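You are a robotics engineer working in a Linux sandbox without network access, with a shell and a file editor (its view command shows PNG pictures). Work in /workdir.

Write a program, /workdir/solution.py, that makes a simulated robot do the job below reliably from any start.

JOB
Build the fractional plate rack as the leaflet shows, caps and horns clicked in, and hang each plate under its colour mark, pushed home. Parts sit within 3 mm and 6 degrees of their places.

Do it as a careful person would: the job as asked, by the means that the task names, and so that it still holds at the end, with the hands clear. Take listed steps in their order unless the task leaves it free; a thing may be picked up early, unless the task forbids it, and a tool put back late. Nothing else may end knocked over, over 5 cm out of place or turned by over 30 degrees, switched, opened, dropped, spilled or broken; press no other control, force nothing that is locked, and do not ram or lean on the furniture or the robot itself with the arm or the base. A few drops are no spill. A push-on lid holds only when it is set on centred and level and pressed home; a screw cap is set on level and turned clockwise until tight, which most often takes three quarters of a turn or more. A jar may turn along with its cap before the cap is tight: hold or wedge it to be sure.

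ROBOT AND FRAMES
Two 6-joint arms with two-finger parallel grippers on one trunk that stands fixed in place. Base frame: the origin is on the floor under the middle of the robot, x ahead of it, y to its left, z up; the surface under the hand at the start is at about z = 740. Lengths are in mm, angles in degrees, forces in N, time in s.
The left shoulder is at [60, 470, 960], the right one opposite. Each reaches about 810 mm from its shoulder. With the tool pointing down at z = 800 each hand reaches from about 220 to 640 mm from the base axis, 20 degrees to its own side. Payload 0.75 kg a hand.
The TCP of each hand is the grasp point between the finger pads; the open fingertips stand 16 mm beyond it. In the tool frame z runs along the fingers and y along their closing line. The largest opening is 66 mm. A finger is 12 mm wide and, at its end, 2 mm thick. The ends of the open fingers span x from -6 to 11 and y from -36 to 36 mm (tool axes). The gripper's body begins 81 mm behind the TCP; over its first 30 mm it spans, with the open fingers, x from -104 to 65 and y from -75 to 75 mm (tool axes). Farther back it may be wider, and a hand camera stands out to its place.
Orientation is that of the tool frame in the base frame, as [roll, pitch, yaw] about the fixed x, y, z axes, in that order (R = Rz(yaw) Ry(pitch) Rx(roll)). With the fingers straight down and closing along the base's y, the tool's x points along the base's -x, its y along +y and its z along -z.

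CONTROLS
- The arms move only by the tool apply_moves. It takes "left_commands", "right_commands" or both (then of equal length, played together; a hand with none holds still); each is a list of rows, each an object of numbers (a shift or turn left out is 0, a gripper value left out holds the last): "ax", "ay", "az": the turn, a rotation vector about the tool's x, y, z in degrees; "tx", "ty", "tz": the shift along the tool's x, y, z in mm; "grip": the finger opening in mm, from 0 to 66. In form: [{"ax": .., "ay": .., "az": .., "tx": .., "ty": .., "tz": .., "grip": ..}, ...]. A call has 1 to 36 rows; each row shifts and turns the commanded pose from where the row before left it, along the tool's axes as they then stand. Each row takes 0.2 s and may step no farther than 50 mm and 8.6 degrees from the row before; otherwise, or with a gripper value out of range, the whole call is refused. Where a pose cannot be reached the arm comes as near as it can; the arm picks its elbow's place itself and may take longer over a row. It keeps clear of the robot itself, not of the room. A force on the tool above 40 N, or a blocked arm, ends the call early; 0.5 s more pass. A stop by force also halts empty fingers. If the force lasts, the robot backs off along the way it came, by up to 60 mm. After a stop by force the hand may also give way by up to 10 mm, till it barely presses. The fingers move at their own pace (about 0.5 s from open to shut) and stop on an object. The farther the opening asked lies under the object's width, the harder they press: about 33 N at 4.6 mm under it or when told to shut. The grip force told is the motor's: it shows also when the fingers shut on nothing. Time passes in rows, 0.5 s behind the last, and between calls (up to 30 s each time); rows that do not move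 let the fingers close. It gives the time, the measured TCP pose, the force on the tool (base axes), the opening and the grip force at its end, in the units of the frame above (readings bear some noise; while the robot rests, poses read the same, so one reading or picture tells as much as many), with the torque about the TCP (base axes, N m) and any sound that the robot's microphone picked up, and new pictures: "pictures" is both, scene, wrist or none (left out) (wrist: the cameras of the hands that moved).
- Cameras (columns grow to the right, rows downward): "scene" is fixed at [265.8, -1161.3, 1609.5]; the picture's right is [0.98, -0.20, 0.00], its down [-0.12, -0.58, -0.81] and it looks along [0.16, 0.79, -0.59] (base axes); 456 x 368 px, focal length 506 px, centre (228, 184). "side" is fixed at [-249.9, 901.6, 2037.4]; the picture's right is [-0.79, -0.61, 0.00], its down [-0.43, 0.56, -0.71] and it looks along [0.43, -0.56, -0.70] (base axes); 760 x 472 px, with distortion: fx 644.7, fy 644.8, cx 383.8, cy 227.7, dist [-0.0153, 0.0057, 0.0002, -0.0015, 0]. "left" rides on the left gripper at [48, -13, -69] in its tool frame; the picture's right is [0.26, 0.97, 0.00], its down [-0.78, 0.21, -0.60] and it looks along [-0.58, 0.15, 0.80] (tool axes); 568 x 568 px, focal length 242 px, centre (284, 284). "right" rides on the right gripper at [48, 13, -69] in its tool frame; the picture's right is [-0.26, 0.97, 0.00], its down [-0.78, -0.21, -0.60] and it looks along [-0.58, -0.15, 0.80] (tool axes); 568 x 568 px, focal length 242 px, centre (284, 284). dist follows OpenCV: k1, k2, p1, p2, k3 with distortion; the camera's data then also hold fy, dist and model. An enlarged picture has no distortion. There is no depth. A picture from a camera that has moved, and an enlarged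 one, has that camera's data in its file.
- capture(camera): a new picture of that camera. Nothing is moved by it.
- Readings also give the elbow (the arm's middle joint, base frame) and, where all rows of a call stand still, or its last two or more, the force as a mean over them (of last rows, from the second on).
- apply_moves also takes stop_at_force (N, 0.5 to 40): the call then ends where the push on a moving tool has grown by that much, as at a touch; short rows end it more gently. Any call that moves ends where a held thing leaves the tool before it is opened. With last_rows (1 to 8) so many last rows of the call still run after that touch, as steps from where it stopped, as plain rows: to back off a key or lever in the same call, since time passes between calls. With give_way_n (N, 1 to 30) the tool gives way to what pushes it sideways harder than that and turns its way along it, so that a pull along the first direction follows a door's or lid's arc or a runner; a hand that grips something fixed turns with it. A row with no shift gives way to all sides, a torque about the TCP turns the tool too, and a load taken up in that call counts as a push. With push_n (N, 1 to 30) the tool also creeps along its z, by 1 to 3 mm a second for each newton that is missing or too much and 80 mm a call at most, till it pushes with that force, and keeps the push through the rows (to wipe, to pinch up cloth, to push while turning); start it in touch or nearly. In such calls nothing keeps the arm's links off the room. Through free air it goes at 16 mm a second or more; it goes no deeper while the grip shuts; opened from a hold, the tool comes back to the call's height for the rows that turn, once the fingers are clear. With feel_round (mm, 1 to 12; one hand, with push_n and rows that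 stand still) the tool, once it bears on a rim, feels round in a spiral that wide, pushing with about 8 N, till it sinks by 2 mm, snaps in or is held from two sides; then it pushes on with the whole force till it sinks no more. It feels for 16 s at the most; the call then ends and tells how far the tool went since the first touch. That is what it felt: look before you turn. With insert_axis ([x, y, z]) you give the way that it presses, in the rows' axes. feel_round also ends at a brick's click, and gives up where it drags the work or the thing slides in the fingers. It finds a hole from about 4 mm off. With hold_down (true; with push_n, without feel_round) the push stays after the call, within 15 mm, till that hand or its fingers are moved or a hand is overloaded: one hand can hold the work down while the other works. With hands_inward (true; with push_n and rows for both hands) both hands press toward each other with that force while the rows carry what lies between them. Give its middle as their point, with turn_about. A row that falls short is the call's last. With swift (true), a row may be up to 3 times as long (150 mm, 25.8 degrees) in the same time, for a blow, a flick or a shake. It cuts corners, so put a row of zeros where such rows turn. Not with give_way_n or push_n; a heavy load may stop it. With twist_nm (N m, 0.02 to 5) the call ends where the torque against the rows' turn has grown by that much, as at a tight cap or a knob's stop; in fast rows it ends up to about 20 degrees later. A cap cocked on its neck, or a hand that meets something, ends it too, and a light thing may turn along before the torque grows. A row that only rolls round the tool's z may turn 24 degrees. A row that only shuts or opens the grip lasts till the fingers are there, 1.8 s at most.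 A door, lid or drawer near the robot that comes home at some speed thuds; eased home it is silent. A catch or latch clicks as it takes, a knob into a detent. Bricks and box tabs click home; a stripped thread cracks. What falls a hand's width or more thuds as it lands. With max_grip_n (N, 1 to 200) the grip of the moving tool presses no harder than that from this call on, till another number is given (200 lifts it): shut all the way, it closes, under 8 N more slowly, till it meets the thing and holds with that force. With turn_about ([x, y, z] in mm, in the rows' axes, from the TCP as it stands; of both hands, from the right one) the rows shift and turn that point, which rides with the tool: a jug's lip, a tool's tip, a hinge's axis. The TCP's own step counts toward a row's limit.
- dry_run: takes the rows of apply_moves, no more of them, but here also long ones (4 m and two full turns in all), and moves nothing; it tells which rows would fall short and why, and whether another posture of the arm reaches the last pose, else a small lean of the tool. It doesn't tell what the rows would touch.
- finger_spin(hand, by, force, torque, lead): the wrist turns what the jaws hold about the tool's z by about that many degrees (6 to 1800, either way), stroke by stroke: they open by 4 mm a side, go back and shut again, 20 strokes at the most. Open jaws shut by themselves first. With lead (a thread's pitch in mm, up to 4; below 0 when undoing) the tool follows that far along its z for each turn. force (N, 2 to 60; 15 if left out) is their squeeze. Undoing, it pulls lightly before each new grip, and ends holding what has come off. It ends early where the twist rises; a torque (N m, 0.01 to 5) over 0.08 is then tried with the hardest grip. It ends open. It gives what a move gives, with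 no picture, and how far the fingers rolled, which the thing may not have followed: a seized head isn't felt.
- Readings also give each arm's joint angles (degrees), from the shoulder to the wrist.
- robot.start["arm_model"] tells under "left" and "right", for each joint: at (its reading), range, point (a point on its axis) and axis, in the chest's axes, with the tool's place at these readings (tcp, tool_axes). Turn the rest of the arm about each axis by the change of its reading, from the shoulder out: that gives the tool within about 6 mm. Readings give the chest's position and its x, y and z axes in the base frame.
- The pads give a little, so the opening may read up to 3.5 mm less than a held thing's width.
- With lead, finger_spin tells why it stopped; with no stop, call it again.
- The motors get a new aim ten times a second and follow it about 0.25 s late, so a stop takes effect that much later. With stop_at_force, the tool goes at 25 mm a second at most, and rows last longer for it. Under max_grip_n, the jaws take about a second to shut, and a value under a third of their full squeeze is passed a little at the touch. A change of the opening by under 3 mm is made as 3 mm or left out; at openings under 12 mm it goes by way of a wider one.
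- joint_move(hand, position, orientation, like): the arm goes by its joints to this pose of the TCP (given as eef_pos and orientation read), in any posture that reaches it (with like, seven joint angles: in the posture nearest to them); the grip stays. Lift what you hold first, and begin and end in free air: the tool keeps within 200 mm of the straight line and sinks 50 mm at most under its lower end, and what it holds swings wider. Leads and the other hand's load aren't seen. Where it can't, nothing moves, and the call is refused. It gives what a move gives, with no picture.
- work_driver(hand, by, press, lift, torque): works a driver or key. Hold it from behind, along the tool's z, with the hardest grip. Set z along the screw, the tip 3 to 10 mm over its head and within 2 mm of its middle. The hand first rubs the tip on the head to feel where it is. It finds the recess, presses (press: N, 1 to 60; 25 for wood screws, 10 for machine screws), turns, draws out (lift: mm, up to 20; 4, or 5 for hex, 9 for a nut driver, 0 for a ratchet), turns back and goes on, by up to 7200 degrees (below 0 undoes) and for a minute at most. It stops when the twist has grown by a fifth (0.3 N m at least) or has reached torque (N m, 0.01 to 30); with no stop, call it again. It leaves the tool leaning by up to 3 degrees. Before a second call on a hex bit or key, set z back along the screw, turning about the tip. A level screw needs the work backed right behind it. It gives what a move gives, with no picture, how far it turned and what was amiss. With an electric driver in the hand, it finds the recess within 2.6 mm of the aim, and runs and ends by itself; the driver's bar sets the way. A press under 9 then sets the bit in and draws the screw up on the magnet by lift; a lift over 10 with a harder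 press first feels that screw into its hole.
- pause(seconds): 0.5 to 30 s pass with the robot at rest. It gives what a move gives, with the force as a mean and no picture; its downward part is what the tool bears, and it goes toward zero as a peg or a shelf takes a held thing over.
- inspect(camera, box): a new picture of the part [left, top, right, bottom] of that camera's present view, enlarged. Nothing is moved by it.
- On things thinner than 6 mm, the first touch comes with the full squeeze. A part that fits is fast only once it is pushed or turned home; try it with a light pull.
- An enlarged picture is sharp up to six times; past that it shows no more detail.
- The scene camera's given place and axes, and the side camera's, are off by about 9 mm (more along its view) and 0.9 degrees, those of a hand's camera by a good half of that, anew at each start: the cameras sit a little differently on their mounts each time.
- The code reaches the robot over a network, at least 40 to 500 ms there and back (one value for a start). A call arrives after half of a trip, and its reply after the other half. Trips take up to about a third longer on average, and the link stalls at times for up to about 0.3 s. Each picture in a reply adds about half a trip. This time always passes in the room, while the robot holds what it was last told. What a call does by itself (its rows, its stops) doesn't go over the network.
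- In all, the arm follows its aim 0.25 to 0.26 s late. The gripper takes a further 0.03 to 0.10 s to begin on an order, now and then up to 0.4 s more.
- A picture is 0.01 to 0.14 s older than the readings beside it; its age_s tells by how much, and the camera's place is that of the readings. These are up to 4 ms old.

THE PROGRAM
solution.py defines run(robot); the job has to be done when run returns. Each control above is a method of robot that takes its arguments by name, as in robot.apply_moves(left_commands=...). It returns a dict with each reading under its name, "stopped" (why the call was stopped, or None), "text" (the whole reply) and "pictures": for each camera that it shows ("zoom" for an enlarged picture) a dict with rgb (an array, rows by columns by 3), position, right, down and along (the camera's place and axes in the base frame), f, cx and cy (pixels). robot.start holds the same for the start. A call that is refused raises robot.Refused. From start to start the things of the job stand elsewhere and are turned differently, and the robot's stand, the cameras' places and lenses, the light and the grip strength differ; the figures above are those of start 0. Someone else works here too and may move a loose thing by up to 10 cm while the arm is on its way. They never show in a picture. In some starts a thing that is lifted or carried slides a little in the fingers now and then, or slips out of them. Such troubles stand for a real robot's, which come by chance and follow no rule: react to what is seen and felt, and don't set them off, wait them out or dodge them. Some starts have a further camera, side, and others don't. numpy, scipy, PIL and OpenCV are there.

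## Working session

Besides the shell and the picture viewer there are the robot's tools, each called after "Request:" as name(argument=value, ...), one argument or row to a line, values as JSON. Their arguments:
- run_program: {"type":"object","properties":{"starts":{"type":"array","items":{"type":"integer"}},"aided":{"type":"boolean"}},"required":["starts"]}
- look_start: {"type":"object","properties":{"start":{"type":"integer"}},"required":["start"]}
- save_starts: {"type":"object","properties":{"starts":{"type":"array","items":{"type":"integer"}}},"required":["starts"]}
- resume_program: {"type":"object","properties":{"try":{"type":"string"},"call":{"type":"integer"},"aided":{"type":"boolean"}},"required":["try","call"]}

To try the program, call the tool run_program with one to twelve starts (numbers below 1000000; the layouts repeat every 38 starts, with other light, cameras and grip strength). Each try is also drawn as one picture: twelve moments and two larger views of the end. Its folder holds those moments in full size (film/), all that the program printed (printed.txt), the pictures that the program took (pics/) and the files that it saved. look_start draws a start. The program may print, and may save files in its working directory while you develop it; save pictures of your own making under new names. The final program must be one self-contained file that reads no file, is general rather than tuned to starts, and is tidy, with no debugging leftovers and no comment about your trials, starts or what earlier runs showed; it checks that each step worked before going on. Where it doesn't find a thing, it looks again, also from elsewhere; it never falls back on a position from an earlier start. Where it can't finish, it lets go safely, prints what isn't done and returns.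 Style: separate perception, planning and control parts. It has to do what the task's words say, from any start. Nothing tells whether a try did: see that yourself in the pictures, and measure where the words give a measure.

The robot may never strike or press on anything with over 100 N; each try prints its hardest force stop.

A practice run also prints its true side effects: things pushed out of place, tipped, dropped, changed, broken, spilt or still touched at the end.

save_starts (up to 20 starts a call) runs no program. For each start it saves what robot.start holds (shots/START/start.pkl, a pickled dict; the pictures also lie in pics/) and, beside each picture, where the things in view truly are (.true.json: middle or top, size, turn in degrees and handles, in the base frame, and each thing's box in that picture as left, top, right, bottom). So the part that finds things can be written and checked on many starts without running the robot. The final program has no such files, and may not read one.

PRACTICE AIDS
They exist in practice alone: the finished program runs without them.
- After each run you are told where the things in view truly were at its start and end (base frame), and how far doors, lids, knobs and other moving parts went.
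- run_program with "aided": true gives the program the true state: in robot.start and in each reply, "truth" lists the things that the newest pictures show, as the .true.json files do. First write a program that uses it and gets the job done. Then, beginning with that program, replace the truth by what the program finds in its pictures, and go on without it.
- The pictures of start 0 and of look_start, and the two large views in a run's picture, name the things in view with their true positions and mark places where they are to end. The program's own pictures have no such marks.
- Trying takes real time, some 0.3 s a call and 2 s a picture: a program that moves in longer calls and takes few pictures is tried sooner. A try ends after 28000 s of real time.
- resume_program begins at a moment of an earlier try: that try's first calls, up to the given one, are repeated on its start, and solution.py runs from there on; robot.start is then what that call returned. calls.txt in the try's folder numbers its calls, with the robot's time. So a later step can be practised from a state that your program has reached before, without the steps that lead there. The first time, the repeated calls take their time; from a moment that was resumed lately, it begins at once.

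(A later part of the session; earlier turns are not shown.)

```bash
cd /workdir && cat parts/30_perception.py parts/35_sight.py
```

```text
# ======================================================================================
# Perception: fitting the models' edges to the pictures
# ======================================================================================

OPPONENT = np.array([[0.58, 0.58, 0.58], [1.2, 0.0, -1.2], [-0.7, 1.4, -0.7]], np.float32)
PEAKS = 4


def shade(rgb):
    """Colours as brightness and two stressed hues, on a scale that ignores the light's level."""
    return np.log(np.asarray(rgb, np.float32) + 20) @ OPPONENT.T


class Lens:
    """How a camera maps points to pixels."""

    def __init__(self, data):
        self.f, self.middle = data['f'], np.array([data['cx'], data['cy']])
        self.size = np.array(data['rgb'].shape[1::-1])

    def project(self, camera, points):
        local = apply(inverse(camera), points)
        return self.middle + self.f * local[..., :2] / np.maximum(local[..., 2:], 1e-3)

    def rays(self, camera, pixels):
        flat = (np.asarray(pixels, float) - self.middle) / self.f
        return unit(np.concatenate([flat, np.ones_like(flat[..., :1])], axis=-1)) @ camera[:3, :3].T

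    def contains(self, pixels, border=3):
        return ((pixels > border) & (pixels < self.size - border)).all(-1)


class Picture(Lens):
    """One picture, free of distortion."""

    def __init__(self, data):
        super().__init__(data)
        self.rgb = np.ascontiguousarray(data['rgb'])
        if 'dist' in data:
            matrix = np.array([[self.f, 0, data['cx'] - 0.5], [0, self.f, data['cy'] - 0.5], [0, 0, 1]])
            self.rgb = cv2.undistort(self.rgb, matrix, np.array(data['dist']))
        self.shades = cv2.GaussianBlur(shade(self.rgb), (0, 0), 0.8)

    def sample(self, pixels):
        grid = (pixels - 0.5).astype(np.float32)
        return cv2.remap(self.shades, grid, None, cv2.INTER_LINEAR, borderMode=cv2.BORDER_REPLICATE)


def given_camera(data):
    axes = Rotation.from_matrix(np.c_[data['right'], data['down'], data['along']]).as_matrix()
    return pose(data['position'], axes)


class View:
    """Pictures taken from one camera pose, the hands that may be in the way, and that pose's covariance."""

    def __init__(self, camera, pictures, hands=(), doubt=None):
        self.camera, self.pictures, self.hands, self.doubt = camera, pictures, list(hands), doubt


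def cast(bodies, eye, rays):
    """The distance to the first solid along each ray, and that solid's colour."""
    distance = np.full(len(rays), np.inf)
    colour = np.tile(np.array(TABLE_COLOUR, float), (len(rays), 1))
    for body in bodies:
        local_eye, local_rays = apply(inverse(body.pose), eye), rays @ body.pose[:3, :3]
        for solid in body.solids:
            toward = solid.centre - local_eye
            span = toward @ toward - solid.radius ** 2
            near = np.nonzero(local_rays @ toward > (np.sqrt(span) if span > 0 else -np.inf))[0]
            if len(near):
                entry = solid.entry(local_eye, local_rays[near])
                first = entry < distance[near]
                distance[near[first]], colour[near[first]] = entry[first], solid.colour
    return distance, colour


class Edges:
    """The points of the bodies' edges that a picture should show."""

    def __init__(self, camera, picture, bodies, others=(), spacing=5.0):
        eye, parts = camera[:3, 3], [[np.zeros((0, n)) for n in (3, 3, 3, 3, 1)]]
        axis = picture.rays(camera, picture.size / 2)
        cone = np.arccos((picture.rays(camera, [[0, 0], picture.size, picture.size * [0, 1],
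                                                picture.size * [1, 0]]) @ axis).min())
        for index, body in enumerate(bodies):
            local_eye, axes = apply(inverse(body.pose), eye), body.pose[:3, :3]
            for solid in body.solids:
                toward = axes @ (solid.centre - local_eye)
                far = np.linalg.norm(toward)
                aside = np.arccos(np.clip(toward @ axis / far, -1, 1))
                if solid.traced and (far < solid.radius or aside < cone + np.arcsin(solid.radius / far)):
                    pitch = spacing * max(far - solid.radius / 2, 50) / picture.f
                    points, tangent, out = solid.outline(local_eye, pitch)
                    parts.append([apply(body.pose, points), tangent @ axes.T, out @ axes.T,
                                  0 * points + solid.colour, np.full((len(points), 1), index)])
        points, tangent, out, inner, owner = (np.vstack(a) for a in zip(*parts))
        self.total = len(points)
        pixels = picture.project(camera, points)
        keep = np.nonzero(picture.contains(pixels) & ((points - eye) @ camera[:3, 2] > 10))[0]
        far = np.linalg.norm(points[keep] - eye, axis=1)
        beside = points[keep] + out[keep] * (1.5 * far / picture.f)[:, None]
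        hit, outer = cast([*bodies, *others], eye, unit(beside - eye))
        seen = hit > far * (1 - 3 / picture.f) - 1.0
        keep, outer = keep[seen], outer[seen]
        step = unit(picture.project(camera, points[keep] + 0.05 * tangent[keep]) - pixels[keep])
        normal = np.c_[-step[:, 1], step[:, 0]]
        away = picture.project(camera, points[keep] + 0.05 * out[keep]) - pixels[keep]
        normal[(normal * away).sum(1) < 0] *= -1
        rim = out[keep].any(1)
        contrast = (shade(outer) - shade(inner[keep])) * rim[:, None]
        signed = np.linalg.norm(contrast, axis=1) > 0.55
        self.index, self.points, self.pixels, self.normal = keep, points[keep], pixels[keep], normal
        self.owner = owner[keep, 0].astype(int)
        self.contrast = unit(contrast) * signed[:, None]
        self.weight = np.where(signed, 1.0, np.where(rim, 0.6, 0.35))
        self.camera, self.picture = camera, picture

    def slopes(self, centre):
        """Pixels that each edge point moves along its normal per unit of twist about centre."""
        local = apply(inverse(self.camera), self.points)
        across = -(self.normal * local[:, :2]).sum(1) / local[:, 2]
        gain = (np.c_[self.normal, across] * (self.picture.f / local[:, 2:])) @ self.camera[:3, :3].T
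        return np.c_[gain, np.cross(self.points - centre, gain)]

    def search(self, reach):
        """The strongest fitting edges within reach along each normal: offsets and strengths."""
        if not len(self.points):
            return np.zeros((0, PEAKS)), np.zeros((0, PEAKS))
        steps = np.arange(-reach - 2, reach + 3.0)
        line = self.pixels[:, None] + steps[:, None] * self.normal[:, None]
        sideways = self.normal[:, None, ::-1] * [-1, 1]
        profile = sum(self.picture.sample(line + k * sideways) for k in (-2, -1, 0, 1, 2)) / 5
        change = (profile[:, 2:] - profile[:, :-2]) / 2
        slope = np.where(self.contrast.any(1)[:, None], np.einsum('nsc,nc->ns', change, self.contrast),
                         0.8 * np.linalg.norm(change, axis=2))
        before, here, after = slope[:, :-2], slope[:, 1:-1], slope[:, 2:]
        height = np.where((here >= before) & (here > after), np.maximum(here - 0.012, 0), 0)
        place = steps[2:-2] + 0.5 * (before - after) / np.minimum(before - 2 * here + after, -1e-6)
        best = np.argsort(-height, axis=1)[:, :PEAKS]
        height = np.take_along_axis(height, best, axis=1)
        return np.take_along_axis(place, best, axis=1), height / (height + 0.05)

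    def tolerance(self):
        """How far, in pixels, a true edge may lie off the model's."""
        far = np.linalg.norm(self.points - self.camera[:3, 3], axis=1)
        return np.hypot(0.7, 0.2 * self.picture.f / far)

    def agreement(self):
        """For each point, how well an edge lies on it, from 0 to 1."""
        slack = 1.5 * self.tolerance()[:, None]
        offset, strength = self.search(int(3 + slack.max(initial=0)))
        return (np.minimum(2 * strength, 1) * np.exp(-0.5 * (offset / slack) ** 2)).max(1)


class Fit:
    """The rigid motion of some bodies that lays their edges on those in the pictures."""

    PASSES, TRIALS, KEPT = 4, 500, 8
    WORTH = 0.12

    def __init__(self, views, bodies, centre, prior, others=()):
        self.views, self.bodies, self.others = views, bodies, others
        self.centre, self.prior = np.array(centre, float), np.linalg.inv(prior)
        self.twist, self.covariance = np.zeros(6), prior
        self.random = np.random.default_rng(0)
        window = prior
        for turn in range(self.PASSES):
            if not self._improve(window, turn):
                break
            window = np.linalg.inv(np.linalg.inv(0.3 * window) + np.linalg.inv(self.covariance) / 150)
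        self.motion = motion(self.twist, self.centre)
        self.pose = self.motion @ bodies[0].pose
        self._judge()

    def edges(self):
        bodies = [b.at(motion(self.twist, self.centre) @ b.pose) for b in self.bodies]
        return [Edges(view.camera, picture, bodies, [*self.others, *view.hands])
                for view in self.views for picture in view.pictures]

    def _improve(self, window, turn):
        found = []
        for edges in self.edges():
            if len(edges.points):
                slopes = edges.slopes(self.centre + self.twist[:3])
                doubt = np.percentile(np.sqrt(np.einsum('ni,ij,nj->n', slopes, window, slopes)), 75)
                found.append((2.5 * doubt + 3, edges, slopes))
        if not found:
            return False
        limit = max(45, min(reach for reach, _, _ in found))
        parts = [(slopes, *edges.search(int(min(reach, 70))), edges.weight,
                  np.hypot(edges.tolerance(), 0.06 * reach * (turn < self.PASSES - 1)))
                 for reach, edges, slopes in found if reach <= limit]
        slopes, offset, strength, weight, slack = (np.concatenate(a) for a in zip(*parts))
        strength = strength * weight[:, None]
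        if (strength[:, 0] > 0).sum() < 6:
            return False
        slopes, offset = slopes / slack[:, None], offset / slack[:, None]
        steps = np.zeros((1, 6))
        if turn < self.PASSES - 1:
            steps = np.r_[steps, self._guesses(slopes, offset, strength, window)]
        for _ in range(6):
            miss = offset - (steps @ slopes.T)[..., None]
            match = strength * np.exp(-0.25 * miss ** 2)
            pick = match.argmax(2)[..., None]
            match, miss = (np.take_along_axis(a, pick, 2)[..., 0] for a in (match, miss))
            weighted = self.WORTH * match[..., None] * slopes
            information = weighted.transpose(0, 2, 1) @ slopes + self.prior
            pull = np.einsum('hni,hn->hi', weighted, miss) - (self.twist + steps) @ self.prior
            steps = steps + np.linalg.solve(information, pull[..., None])[..., 0]
        best = self._scores(steps, slopes, offset, strength).argmax()
        self.twist = np.r_[self.twist[:3] + steps[best, :3], rotvec(rot(steps[best, 3:]) @ rot(self.twist[3:]))]
        self.covariance = np.linalg.inv(information[best])
        return True

    def _guesses(self, slopes, offset, strength, window):
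        """The best of many motions, each made to fit a few edges drawn at random."""
        odds = strength.ravel() ** 2
        drawn = self.random.choice(odds.size, (self.TRIALS, 6), p=odds / odds.sum())
        used = np.arange(6) < self.random.integers(3, 7, (self.TRIALS, 1))
        rows, goal = slopes[drawn // PEAKS] * used[..., None], offset.ravel()[drawn]
        steps = np.linalg.solve(rows.transpose(0, 2, 1) @ rows + np.linalg.inv(window),
                                np.einsum('hni,hn->hi', rows, goal)[..., None])[..., 0]
        few = slice(None, None, len(slopes) // 400 + 1)
        scores = self._scores(steps, slopes[few] / 1.5, offset[few] / 1.5, strength[few] * few.step)
        return steps[np.argsort(-scores)[:self.KEPT]]

    def _scores(self, steps, slopes, offset, strength):
        miss = (offset - (steps @ slopes.T)[..., None]).astype(np.float32)
        twists = self.twist + steps
        return (2 * self.WORTH * (strength * np.exp(-0.25 * miss ** 2)).max(2).sum(1)
                - 0.5 * np.einsum('hi,ij,hj->h', twists, self.prior, twists))

    def _judge(self):
        """`support`: the weight of the edge points in view; `quality`: the share of it that is met."""
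        edges = self.edges()
        self.support = sum(e.weight.sum() for e in edges)
        self.score = sum(e.weight @ e.agreement() for e in edges)
        self.quality = self.score / max(self.support, 1e-9)
        self.good = self.quality > 0.5 and self.support > 12


# ======================================================================================
# Perception: looking for things by their colour
# ======================================================================================

PALETTE = shade([TABLE_COLOUR, RED, GREY, BLACK, (200, 170, 40), (50, 125, 65)]
                + [RINGS[kind][2] for kind in MARKS])
TABLE_GRID = np.array([(x, y, TABLE_Z) for x in range(200, 740, 20) for y in range(-640, 560, 20)])


def likeness(view, colour):
    """For each pixel of a view's first picture, how likely it shows a thing of that colour."""
    picture = view.pictures[0]
    pixels = picture.project(view.camera, TABLE_GRID)
    table = picture.sample(pixels[picture.contains(pixels)][None])[0]
    wooden = table[:, 1] >= np.percentile(table[:, 1], 50)
    shades = picture.shades - np.median(table[wooden], axis=0) + PALETTE[0]
    odds = np.exp(-0.5 * (((shades[:, :, None] - PALETTE) / np.float32([0.7, 0.25, 0.25])) ** 2).sum(-1) ** 0.75)
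    alike = np.linalg.norm((PALETTE - shade(colour)) * [0.25, 1, 1], axis=1) < 0.3
    return odds[..., alike].sum(-1) / (odds.sum(-1) + 1e-9)


def covered(view, bodies):
    """The pixels of a view's first picture that the bodies cover."""
    picture = view.pictures[0]
    mask = np.zeros(picture.size[::-1], np.uint8)
    for body in bodies:
        for solid in body.solids:
            points = apply(body.pose, solid.corners if isinstance(solid, Hull) else solid.skin(20))
            points = points[(points - view.camera[:3, 3]) @ view.camera[:3, 2] > 5]
            if len(points) > 2:
                cv2.fillConvexPoly(mask, cv2.convexHull(picture.project(view.camera, points).astype(np.int32)), 1)
    return mask


def scan(view, colour, points, blur, known=(), surround=0.0):
    """The evidence for a colour at each of the points, above zero if it is there.

    Where known bodies cover a point, or it lies outside the picture, there is no evidence.
    """
    picture = view.pictures[0]
    free = 1.0 - cv2.dilate(covered(view, [*known, *view.hands]), np.ones((3, 3), np.uint8))
    alike = (likeness(view, colour) * free).astype(np.float32)
    width = blur * picture.f / np.linalg.norm(points.reshape(-1, 3).mean(0) - view.camera[:3, 3])
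    evidence = (cv2.GaussianBlur(alike - np.float32(0.1 * free), (0, 0), width)
                - surround * cv2.GaussianBlur(alike, (0, 0), 4 * width))
    pixels = picture.project(view.camera, points)
    column, row = np.moveaxis(np.clip(pixels, 0, picture.size - 1).astype(int), -1, 0)
    return evidence[row, column] * picture.contains(pixels, 0)


def on_table(x, y, yaw, height=0.0):
    return pose([x, y, TABLE_Z + height], rot(yaw * EZ))


def peaks(places, scores, apart, count):
    """The indices of the highest scores whose places lie apart from each other."""
    scores = np.array(scores, float)
    for _ in range(count):
        best = scores.argmax()
        yield best
        scores[np.linalg.norm(places - places[best], axis=1) < apart] = -np.inf


def kit_guesses(views):
    """The frames of the kit at which its plates and its dark parts best match the pictures."""
    _, parts = packed_kit(np.eye(4))
    samples = {RINGS[kind][2]: np.vstack([apply(p.pose, p.solids[0].skin(60)[::4]) for p in parts if p.kind == kind])
               for kind in ('orange', 'teal')}
    samples[GREY] = np.array([(x, y, BASE_TOP) for x in (-70, -25, 20) for y in range(-170, 171, 68)]
                             + [p.position for p in parts if p.kind in ('horn', 'bumper')] * 3)
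    places = np.array([(x, y, TABLE_Z) for x in range(340, 641, 10) for y in range(-400, 401, 10)])
    yaws = np.arange(-20, 21, 4) * DEG
    score = 0
    for colour, points in samples.items():
        points = places[:, None, None] + np.array([points @ rot(yaw * EZ).T for yaw in yaws])
        score += sum(scan(view, colour, points.astype(np.float32), 8).mean(-1) for view in views)
    return [on_table(*places[k, :2], yaws[score[k].argmax()]) for k in peaks(places, score.max(1), 40, 12)]


def match_kit(views, frame):
    """Refines a guess of the kit's frame; also tells how well the kit then fits the pictures."""
    level = np.eye(6)[:, [0, 1, 5]]
    for unknown in (spread([20, 20, 0], [0, 0, 4]), spread([8, 8, 0], [0, 0, 1.5])):
        fixtures, parts = packed_kit(frame)
        packed = fixtures + [part for part in parts if part.kind != 'panel']
        information, pull, fits = 1e-9 * np.eye(3), np.zeros(3), []
        for view in views:
            lever = pose_slopes(lambda twist: motion(twist, view.camera[:3, 3]) @ frame, np.zeros(6))
            doubt = lever @ view.doubt @ lever.T
            fits.append(Fit([view], packed, frame[:3, 3], doubt + unknown))
            if fits[-1].good:
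                weight = level.T @ np.linalg.inv(doubt + fits[-1].covariance)
                information, pull = information + weight @ level, pull + weight @ fits[-1].twist
        frame = moved(frame, level @ np.linalg.solve(information, pull))
    return frame, sum(fit.score for fit in fits) / max(sum(fit.support for fit in fits), 300)


# ======================================================================================
# Perception: taking pictures, and keeping the scene and the cameras' poses up to date
# ======================================================================================

def resting_poses(kind):
    """The ways in which a part can lie on the table, at the table's origin."""
    if kind == 'cap':
        return [pose([0, 0, CAP_HEIGHT - CAP_TOP], rot(yaw * DEG * EZ)) for yaw in range(0, 180, 30)]
    return []


class Sight:
    """The cameras.  Every picture from a hand also improves the calibration of its arm."""

    def __init__(self, robot, arms):
        self.robot, self.arms, self.scene = robot, arms, None
        self.lenses = {name: Lens(data) for name, data in robot.start['pictures'].items()}
        self.fixed = {name: given_camera(data) for name, data in robot.start['pictures'].items() if name not in arms}

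    def camera(self, name):
        return self.fixed[name] if name in self.fixed else self.arms[name].tool @ self.arms[name].eye

    def _picture(self, name, around):
        """A new picture; enlarged around some points if these are given."""
        if around is None:
            data = self.robot.capture(camera=name)['pictures'][name]
        else:
            lens = self.lenses[name]
            pixels = np.clip(lens.project(self.camera(name), around), 0, lens.size)
            half = np.clip(np.ptp(pixels, axis=0).max() / 2, lens.size.min() / 12, lens.size.min() / 2)
            middle = np.clip((pixels.min(0) + pixels.max(0)) / 2, half, lens.size - half)
            box = [int(v) for v in (*(middle - half), *(middle + half))]
            data = self.robot.inspect(camera=name, box=box)['pictures']['zoom']
        if name in self.arms:
            self.arms[name].q = backward(name, given_camera(data) @ inverse(self.arms[name].mount))
        return Picture(data)

    def _view(self, name, pictures):
        camera, arm = self.camera(name), self.arms.get(name)
        doubt = arm.calibration.doubt(arm.q, arm.eye) if arm else spread([6, 6, 10], 0.7, camera[:3, :3])
        return View(camera, pictures, [arm.hand for arm in self.arms.values()], doubt)

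    def _take_bearings(self, name, view):
        """Corrects a camera's pose by the landmarks that it sees."""
        landmarks = self.scene.landmarks()
        fit = Fit([view], landmarks, view.camera[:3, 3], view.doubt, self.scene.bodies(*landmarks))
        if fit.good and name in self.arms:
            self.arms[name].recalibrate(inverse(fit.motion) @ view.camera, fit.covariance)
        elif fit.good:
            self.fixed[name] = inverse(fit.motion) @ view.camera
        return fit.good

    def look(self, name, around=None):
        pictures = [self._picture(name, around)]
        if name in self.arms and not self._take_bearings(name, self._view(name, pictures)):
            self.arms[name].calibration.distrust()
            self._take_bearings(name, self._view(name, pictures))
        return self._view(name, pictures)

    def find_eye(self, arm):
        """Finds where a hand's camera truly sits, from its own fingers."""
        pictures = [self._picture(arm.side, None), self._picture(arm.side, apply(arm.tool, cube(TIP - 10 * EZ, 40)))]
        fingers = Body('hand', hand_solids(arm.opening), np.eye(4))
        fit = Fit([View(arm.mount, pictures)], [fingers], arm.mount[:3, 3], spread(4, 0.25))
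        if fit.good:
            arm.eye = inverse(fit.motion) @ arm.mount
        return fit.good

    def find_kit(self):
        """Finds the kit anywhere on the table; gives the views that show it, or None."""
        views = {name: self._view(name, [self._picture(name, None)]) for name in self.lenses}
        for guess in kit_guesses(list(views.values())):
            frame, quality = match_kit(list(views.values()), guess)
            if quality > 0.55:
                self.scene = Scene(frame)
                for name, view in views.items():
                    self._take_bearings(name, view)
                return {name: self._view(name, view.pictures) for name, view in views.items()}
        return None

    def fit(self, part, views, prior, centre=None):
        return Fit(views, [part], part.position if centre is None else centre, prior, self.scene.bodies(part))

    def measure(self, part, views, prior, centre=None):
        """Updates a part's pose; false if it is not about where it was thought to be."""
        fit = self.fit(part, views, prior, centre)
        if fit.good:
            part.pose = fit.pose
        return fit.good

    def search(self, kind, views):
        """Looks over the table for a part of a kind that is not in the scene yet, and adds it."""
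        places = np.array([(x, y, TABLE_Z + 10) for x in range(170, 780, 4) for y in range(-720, 520, 4)], np.float32)
        evidence = np.array([scan(view, SOLIDS[kind][0].colour, places, 7, self.scene.bodies(), surround=2.0)
                             for view in views.values()])
        for k in peaks(places, evidence.sum(0), 40, 4):
            name = list(views)[evidence[:, k].argmax()]
            view = self.look(name, cube(places[k], 110))
            guesses = [Part(kind, on_table(*places[k, :2], 0) @ rest) for rest in resting_poses(kind)]
            fit = max((self.fit(guess, [view], spread([8, 8, 0.7], [0.5, 0.5, 15])) for guess in guesses),
                      key=lambda fit: fit.quality)
            if fit.good:
                self.scene.parts.append(Part(kind, fit.pose))
                return self.scene.parts[-1]
        return None
```

```bash
cd /workdir && cat parts/40_arm.py parts/50_control.py
```

```text
# ======================================================================================
# The arms' model: kinematics, the errors of the readings, and the joints' play
# ======================================================================================

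SHOULDERS = {'left': np.array([60.0, 470.0, 960.0]), 'right': np.array([60.0, -470.0, 960.0])}
UPPER_ARM, FOREARM, WRIST_TO_TCP, ELBOW_OFFSET = 305.94, 300.0, 200.0, np.arctan2(60, 300)
FLANGE = rot([0, -np.pi / 2, 0]) @ np.diag([-1.0, 1.0, -1.0])


def elbow_of(side, q):
    return SHOULDERS[side] + UPPER_ARM * rot(EZ * q[0]) @ rot(EY * (q[1] + ELBOW_OFFSET)) @ EZ


def forward(side, q):
    """The tool's pose for six joint angles."""
    forearm = rot(EZ * q[0]) @ rot(EY * (q[1] + q[2] - np.pi / 2))
    axes = forearm @ rot(EX * q[3]) @ rot(EY * q[4]) @ rot(EX * q[5]) @ FLANGE
    return pose(elbow_of(side, q) + FOREARM * forearm[:, 0] + WRIST_TO_TCP * axes[:, 2], axes)


def backward(side, tool):
    """The joint angles for a pose of the tool, with the elbow up; None if it is out of reach."""
    wrist = tool[:3, 3] - WRIST_TO_TCP * tool[:3, 2] - SHOULDERS[side]
    cosine = (wrist @ wrist - UPPER_ARM ** 2 - FOREARM ** 2) / (2 * UPPER_ARM * FOREARM)
    if abs(cosine) > 1:
        return None
    waist, bend = np.arctan2(wrist[1], wrist[0]), np.arccos(cosine)
    rise = (np.arctan2(np.hypot(*wrist[:2]), wrist[2])
            - np.arctan2(FOREARM * np.sin(bend), UPPER_ARM + FOREARM * cosine))
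    hand = (rot(EZ * waist) @ rot(EY * (rise + bend - np.pi / 2))).T @ tool[:3, :3] @ FLANGE.T
    return np.array([waist, rise - ELBOW_OFFSET, bend + ELBOW_OFFSET, np.arctan2(hand[1, 0], -hand[2, 0]),
                     np.arccos(np.clip(hand[0, 0], -1, 1)), np.arctan2(hand[0, 1], hand[0, 2])])


def sampled(corners, step=3 * DEG):
    return np.vstack([np.linspace(a, b, int(abs(b - a).max() / step) + 2) for a, b in zip(corners, corners[1:])])


class Calibration:
    """Where the tool truly is for given joint readings, as learnt from what its camera sees."""

    JOINTS, STAND, TOOL, PASSING = (slice(k, k + 6) for k in (0, 6, 12, 18))
    PASSING_SIGMA = sigmas(0.6, 0.15)

    def __init__(self, side):
        self.side = side
        self.errors = Belief(np.zeros(24), np.r_[np.array([1.2, 1.2, 1.2, 3, 3, 3]) * DEG, sigmas(7, 0.6),
                                                 sigmas(1.5, 0.3), self.PASSING_SIGMA])

    def _frames(self, errors):
        return (motion(errors[self.STAND], SHOULDERS[self.side]),
                motion(errors[self.TOOL] + errors[self.PASSING], np.zeros(3)))

    def tool(self, q, errors=None):
        errors = self.errors.mean if errors is None else errors
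        stand, tip = self._frames(errors)
        return stand @ forward(self.side, q + errors[self.JOINTS]) @ tip

    def joints(self, tool):
        stand, tip = self._frames(self.errors.mean)
        q = backward(self.side, inverse(stand) @ tool @ inverse(tip))
        return None if q is None else q - self.errors.mean[self.JOINTS]

    def _slopes(self, q, eye):
        return pose_slopes(lambda errors: self.tool(q, errors) @ eye, self.errors.mean)

    def doubt(self, q, eye):
        """The covariance of the camera's pose."""
        slopes = self._slopes(q, eye)
        return slopes @ self.errors.covariance @ slopes.T

    def learn(self, q, eye, camera, covariance):
        """Takes in the camera's pose and covariance from a fit that had `doubt` as its prior."""
        slopes, before = self._slopes(q, eye), self.doubt(q, eye)
        gain = self.errors.covariance @ slopes.T @ np.linalg.inv(before)
        for _ in range(3):
            self.errors.mean = self.errors.mean + gain @ difference(camera, self.tool(q) @ eye)
        self.errors.covariance = self.errors.covariance - gain @ (before - covariance) @ gain.T

    def distrust(self):
        self.errors.covariance[self.PASSING, self.PASSING] += np.diag(sigmas(2.5, 0.7) ** 2)

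    def travelled(self, turn):
        self.errors.fade(self.PASSING, np.exp(-turn / (25 * DEG)), self.PASSING_SIGMA)


class Drive:
    """Turns wanted joint angles and forces into rows.

    A joint comes to rest at its command plus its sag, less its play in the direction of its last
    move, less what it yields to a load.  Sag, play and any drift of the commanded pose are learnt
    from the readings.  A load is a point in the tool's frame and the force that the tool exerts there.
    """

    SAG, PLAY, AIM = (slice(k, k + 6) for k in (0, 6, 12))
    SAG_SIGMA, JITTER, LEAST_MOVE = np.full(6, 0.35 * DEG), 0.06 * DEG, 0.15 * DEG
    TREMOR, DRIFT = spread(0.55, 0.15), spread(0.3, 0.03)
    STIFFNESS = 1000 * np.array([75.0, 220.0, 250.0, 70.0, 115.0, 60.0])
    LONGEST_ROW, WIDEST_ROW = 48.0, 8.3 * DEG

    def __init__(self, side, q):
        self.side, self.lead, self.weight = side, np.zeros(6), None
        self.state = Belief(np.r_[np.zeros(6), np.array([0.37, 0.76, 0.5, 0.22, 0.22, 0.37]) * DEG, np.zeros(6)],
                            np.r_[self.SAG_SIGMA, np.array([4, 10, 6, 3, 3, 4]) * 0.01 * DEG, np.zeros(6)])
        self.restart(q, 4.0)

    def _yielded(self, q, load):
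        if load is None:
            return np.zeros(6)
        point, force = load
        wrench = np.r_[force, np.cross(forward(self.side, q)[:3, :3] @ point, force)]
        return wrench @ pose_slopes(partial(forward, self.side), q) / self.STIFFNESS

    def _play(self, q):
        """The shoulder's play grows with the reach, and the tool's tremor shakes some of each joint's away."""
        to_joints = np.linalg.inv(pose_slopes(partial(forward, self.side), q))
        reach = UPPER_ARM * np.sin(q[1] + ELBOW_OFFSET) + FOREARM * np.sin(q[1] + q[2])
        play = self.state.mean[self.PLAY] * [1, 0.3 + reach / 640, 1, 1, 1, 1]
        return np.maximum(play - 0.5 * np.sqrt(np.diag(to_joints @ self.TREMOR @ to_joints.T)), 0.02 * DEG)

    def _toward(self, q):
        """The rows that take the commanded pose to where it brings the joints to some angles."""
        command = q + self.lead * self._play(q) - self.state.mean[self.SAG] + self._yielded(q, self.weight)
        start, way, rows = self.aim, difference(forward(self.side, command), self.aim), []
        count = int(max(np.linalg.norm(way[:3]) / self.LONGEST_ROW, np.linalg.norm(way[3:]) / self.WIDEST_ROW)) + 1
        for k in range(1, count + 1):
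            aim = moved(start, way * k / count)
            step, self.aim = inverse(self.aim) @ aim, aim
            rows.append(dict(zip(('tx', 'ty', 'tz', 'ax', 'ay', 'az'), np.r_[step[:3, 3], rotvec(step) / DEG].tolist())))
        return rows

    def moving(self, path):
        """The rows that take the joints along a path that begins where they are."""
        rows = []
        for before, q in zip(path, path[1:]):
            self.lead = np.clip(self.lead + 2 * (q - before) / self.LEAST_MOVE, -1, 1)
            self.state.fade(self.SAG, np.exp(-abs(q - before)[1:5].sum() / (120 * DEG)), self.SAG_SIGMA)
            rows += self._toward(q)
        return rows

    def pressing(self, q, point, forces):
        """The rows that have the tool, held up where it is, exert some forces one after another."""
        rows = []
        for force in forces:
            yielded = self._yielded(q, (point, force))
            self.lead = np.clip(yielded / self.LEAST_MOVE, -1, 1)
            rows += self._toward(q + yielded)
        return rows

    def learn(self, q):
        """Takes in where the joints came to rest with nothing in their way."""
        commanded = backward(self.side, self.aim)
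        if commanded is None:
            return
        play, to_joints = self._play(q), np.linalg.inv(pose_slopes(partial(forward, self.side), commanded))
        gap = commanded + self.state.mean[self.SAG] - self._yielded(q, self.weight) - q
        driven = abs(self.lead) == 1
        self.lead = np.where(driven, self.lead, np.clip(gap / play, -1, 1))
        self.state.covariance[self.AIM, self.AIM] += self.DRIFT
        self.state.observe(np.c_[np.eye(6), -np.diag(self.lead), to_joints], self.lead * play - gap,
                           to_joints @ self.TREMOR @ to_joints.T + np.diag(np.where(driven, 1, 5) * self.JITTER) ** 2)
        self.aim = moved(self.aim, self.state.mean[self.AIM])
        self.state.mean[self.AIM] = 0

    def restart(self, q, doubt):
        """Takes the commanded pose to be the measured one, within some millimetres."""
        self.aim = forward(self.side, q)
        self.state.fade(self.AIM, 0.0, sigmas(doubt, doubt / 10))

    def bear(self, weight):
        self.weight = weight
        self.state.covariance[self.SAG, self.SAG] += np.diag((self.SAG_SIGMA / 2) ** 2)


# ======================================================================================
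# Control: moving one arm and its fingers
# ======================================================================================

class Trouble(Exception):
    """A step has not gone as planned."""


class Arm:
    """One arm.  Poses given to it and by it are true poses of the tool in the base frame."""

    ROW_SHIFT, ROW_TURN, MOST_ROWS = 38.0, 7 * DEG, 36
    RUN_UP, MOST_GIVE = 7.0, 7.0

    def __init__(self, robot, side):
        self.robot, self.side = robot, side
        self._read(robot.start)
        self.mount = inverse(forward(side, self.q)) @ given_camera(robot.start['pictures'][side])
        self.eye = self.mount
        self.calibration, self.drive = Calibration(side), Drive(side, self.q)
        self.held, self.hold = None, None

    def _read(self, reply):
        axes = Rotation.from_euler('xyz', reply[f'{self.side}_orientation'], degrees=True).as_matrix()
        self.q = backward(self.side, pose(reply[f'{self.side}_eef_pos'], axes))
        self.opening, self.force = reply[f'{self.side}_grip_width'], np.array(reply[f'{self.side}_wrist_force'])
        self.reply = reply

    def _call(self, rows, **options):
        before = self.q
        self._read(self.robot.apply_moves(**{f'{self.side}_commands': rows}, **options))
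        self.calibration.travelled(abs(self.q - before).sum())
        if self.held:
            self.held.pose = self.tool @ self.hold
        if self.reply['stopped']:
            self.drive.restart(self.q, 2.0)
        return not self.reply['stopped']

    @property
    def tool(self):
        return self.calibration.tool(self.q)

    @property
    def hand(self):
        return Body('hand', hand_solids(max(self.opening, 0.0)), self.tool)

    def recalibrate(self, camera, covariance):
        self.calibration.learn(self.q, self.eye, camera, covariance)
        if self.held:
            self.held.pose = self.tool @ self.hold

    def _straight(self, start, goal):
        """The joint path along a straight line."""
        way = difference(goal, start)
        count = int(np.linalg.norm(way[:3]) / 10 + np.linalg.norm(way[3:]) / (4 * DEG)) + 1
        path = [self.calibration.joints(moved(start, way * k / count)) for k in range(count + 1)]
        if any(q is None for q in path) or abs(np.diff(path, axis=0)).max() > 40 * DEG:
            raise Trouble(f'the {self.side} arm cannot follow the line')
        return path

    def _timed(self, corners, pace):
        """A joint path cut into rows, eased in and out."""
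        dense = sampled(corners)
        tools = [forward(self.side, q) for q in dense]
        steps = np.array([difference(b, a) for a, b in zip(tools, tools[1:])])
        length = np.r_[0, np.cumsum(1e-6 + np.maximum.reduce([
            np.linalg.norm(steps[:, :3], axis=1) / self.ROW_SHIFT, np.linalg.norm(steps[:, 3:], axis=1) / self.ROW_TURN,
            abs(np.diff(dense, axis=0)).max(1) / (1.5 * self.ROW_TURN)]))] / pace
        speed = np.ones(int(length[-1] + 2.5))
        speed[0], speed[-2:] = 0.5, (0.5, 0.2)
        times = np.cumsum(speed) * length[-1] / speed.sum()
        return np.array([np.interp(times, length, angles) for angles in dense.T]).T

    def follow(self, *legs, pace=1.0, grip=None, touching=False):
        """Goes along joint paths; `touching` says that the hand or its load may end on something."""
        rows = self.drive.moving(np.vstack([self.q, *(self._timed(leg, pace) for leg in legs)]))
        if grip is not None:
            rows[0]['grip'] = grip
        for first in range(0, len(rows), self.MOST_ROWS):
            if not self._call(rows[first:first + self.MOST_ROWS]):
                raise Trouble(f'the {self.side} arm {self.reply["stopped"]}')
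        if not touching:
            self.drive.learn(self.q)

    def line(self, *goals, pace=0.5, grip=None, touching=False):
        legs = [self._straight(start, goal) for start, goal in zip([self.tool, *goals], goals)]
        self.follow(*legs, pace=pace, grip=grip, touching=touching)

    def miss(self, goal, direction, points=(TIP,)):
        """The farthest that any of some points of the tool's frame lies from its goal, mainly across a direction."""
        gaps = apply(goal, points) - apply(self.tool, points)
        return np.linalg.norm(gaps - 0.6 * np.outer(gaps @ direction, direction), axis=1).max()

    def settle(self, goal, direction, tolerance, points=(TIP,), tries=4):
        """Comes up to a pose in free air along a direction, so that the joints' play is taken up for going on."""
        for _ in range(tries):
            behind = (goal[:3, 3] - self.tool[:3, 3]) @ direction
            self.line(*([shifted(goal, -self.RUN_UP * direction)] if behind < self.RUN_UP else []), goal)
            if self.miss(goal, direction, points) < tolerance:
                break

    def grip(self, opening):
        self._call([{'grip': opening}])

    def push(self, point, direction, forces):
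        """Presses on a point with rising force till something snaps or gives way; true if it snapped."""
        start, point, before, snapped = self.tool, apply(inverse(self.tool), point), 0.0, False
        for force in forces:
            ramp = np.r_[np.linspace(before, force, 5)[1:], force, force]
            whole = self._call(self.drive.pressing(self.q, point, np.outer(ramp, direction)))
            snapped, before = 'snap' in self.reply['text'], force * whole
            if snapped or not whole or np.linalg.norm(apply(self.tool, point) - apply(start, point)) > self.MOST_GIVE:
                break
        self._call(self.drive.pressing(self.q, point, np.outer(np.linspace(before, 0, 4)[1:], direction)))
        return snapped

    def take(self, part):
        self.held, self.hold = part, inverse(self.tool) @ part.pose
        self.drive.bear((apply(self.hold, part.solids[0].centre), WEIGHTS[part.kind] * EZ))

    def release(self, opening):
        self.held = None
        self.drive.bear(None)
        self.grip(opening)
```

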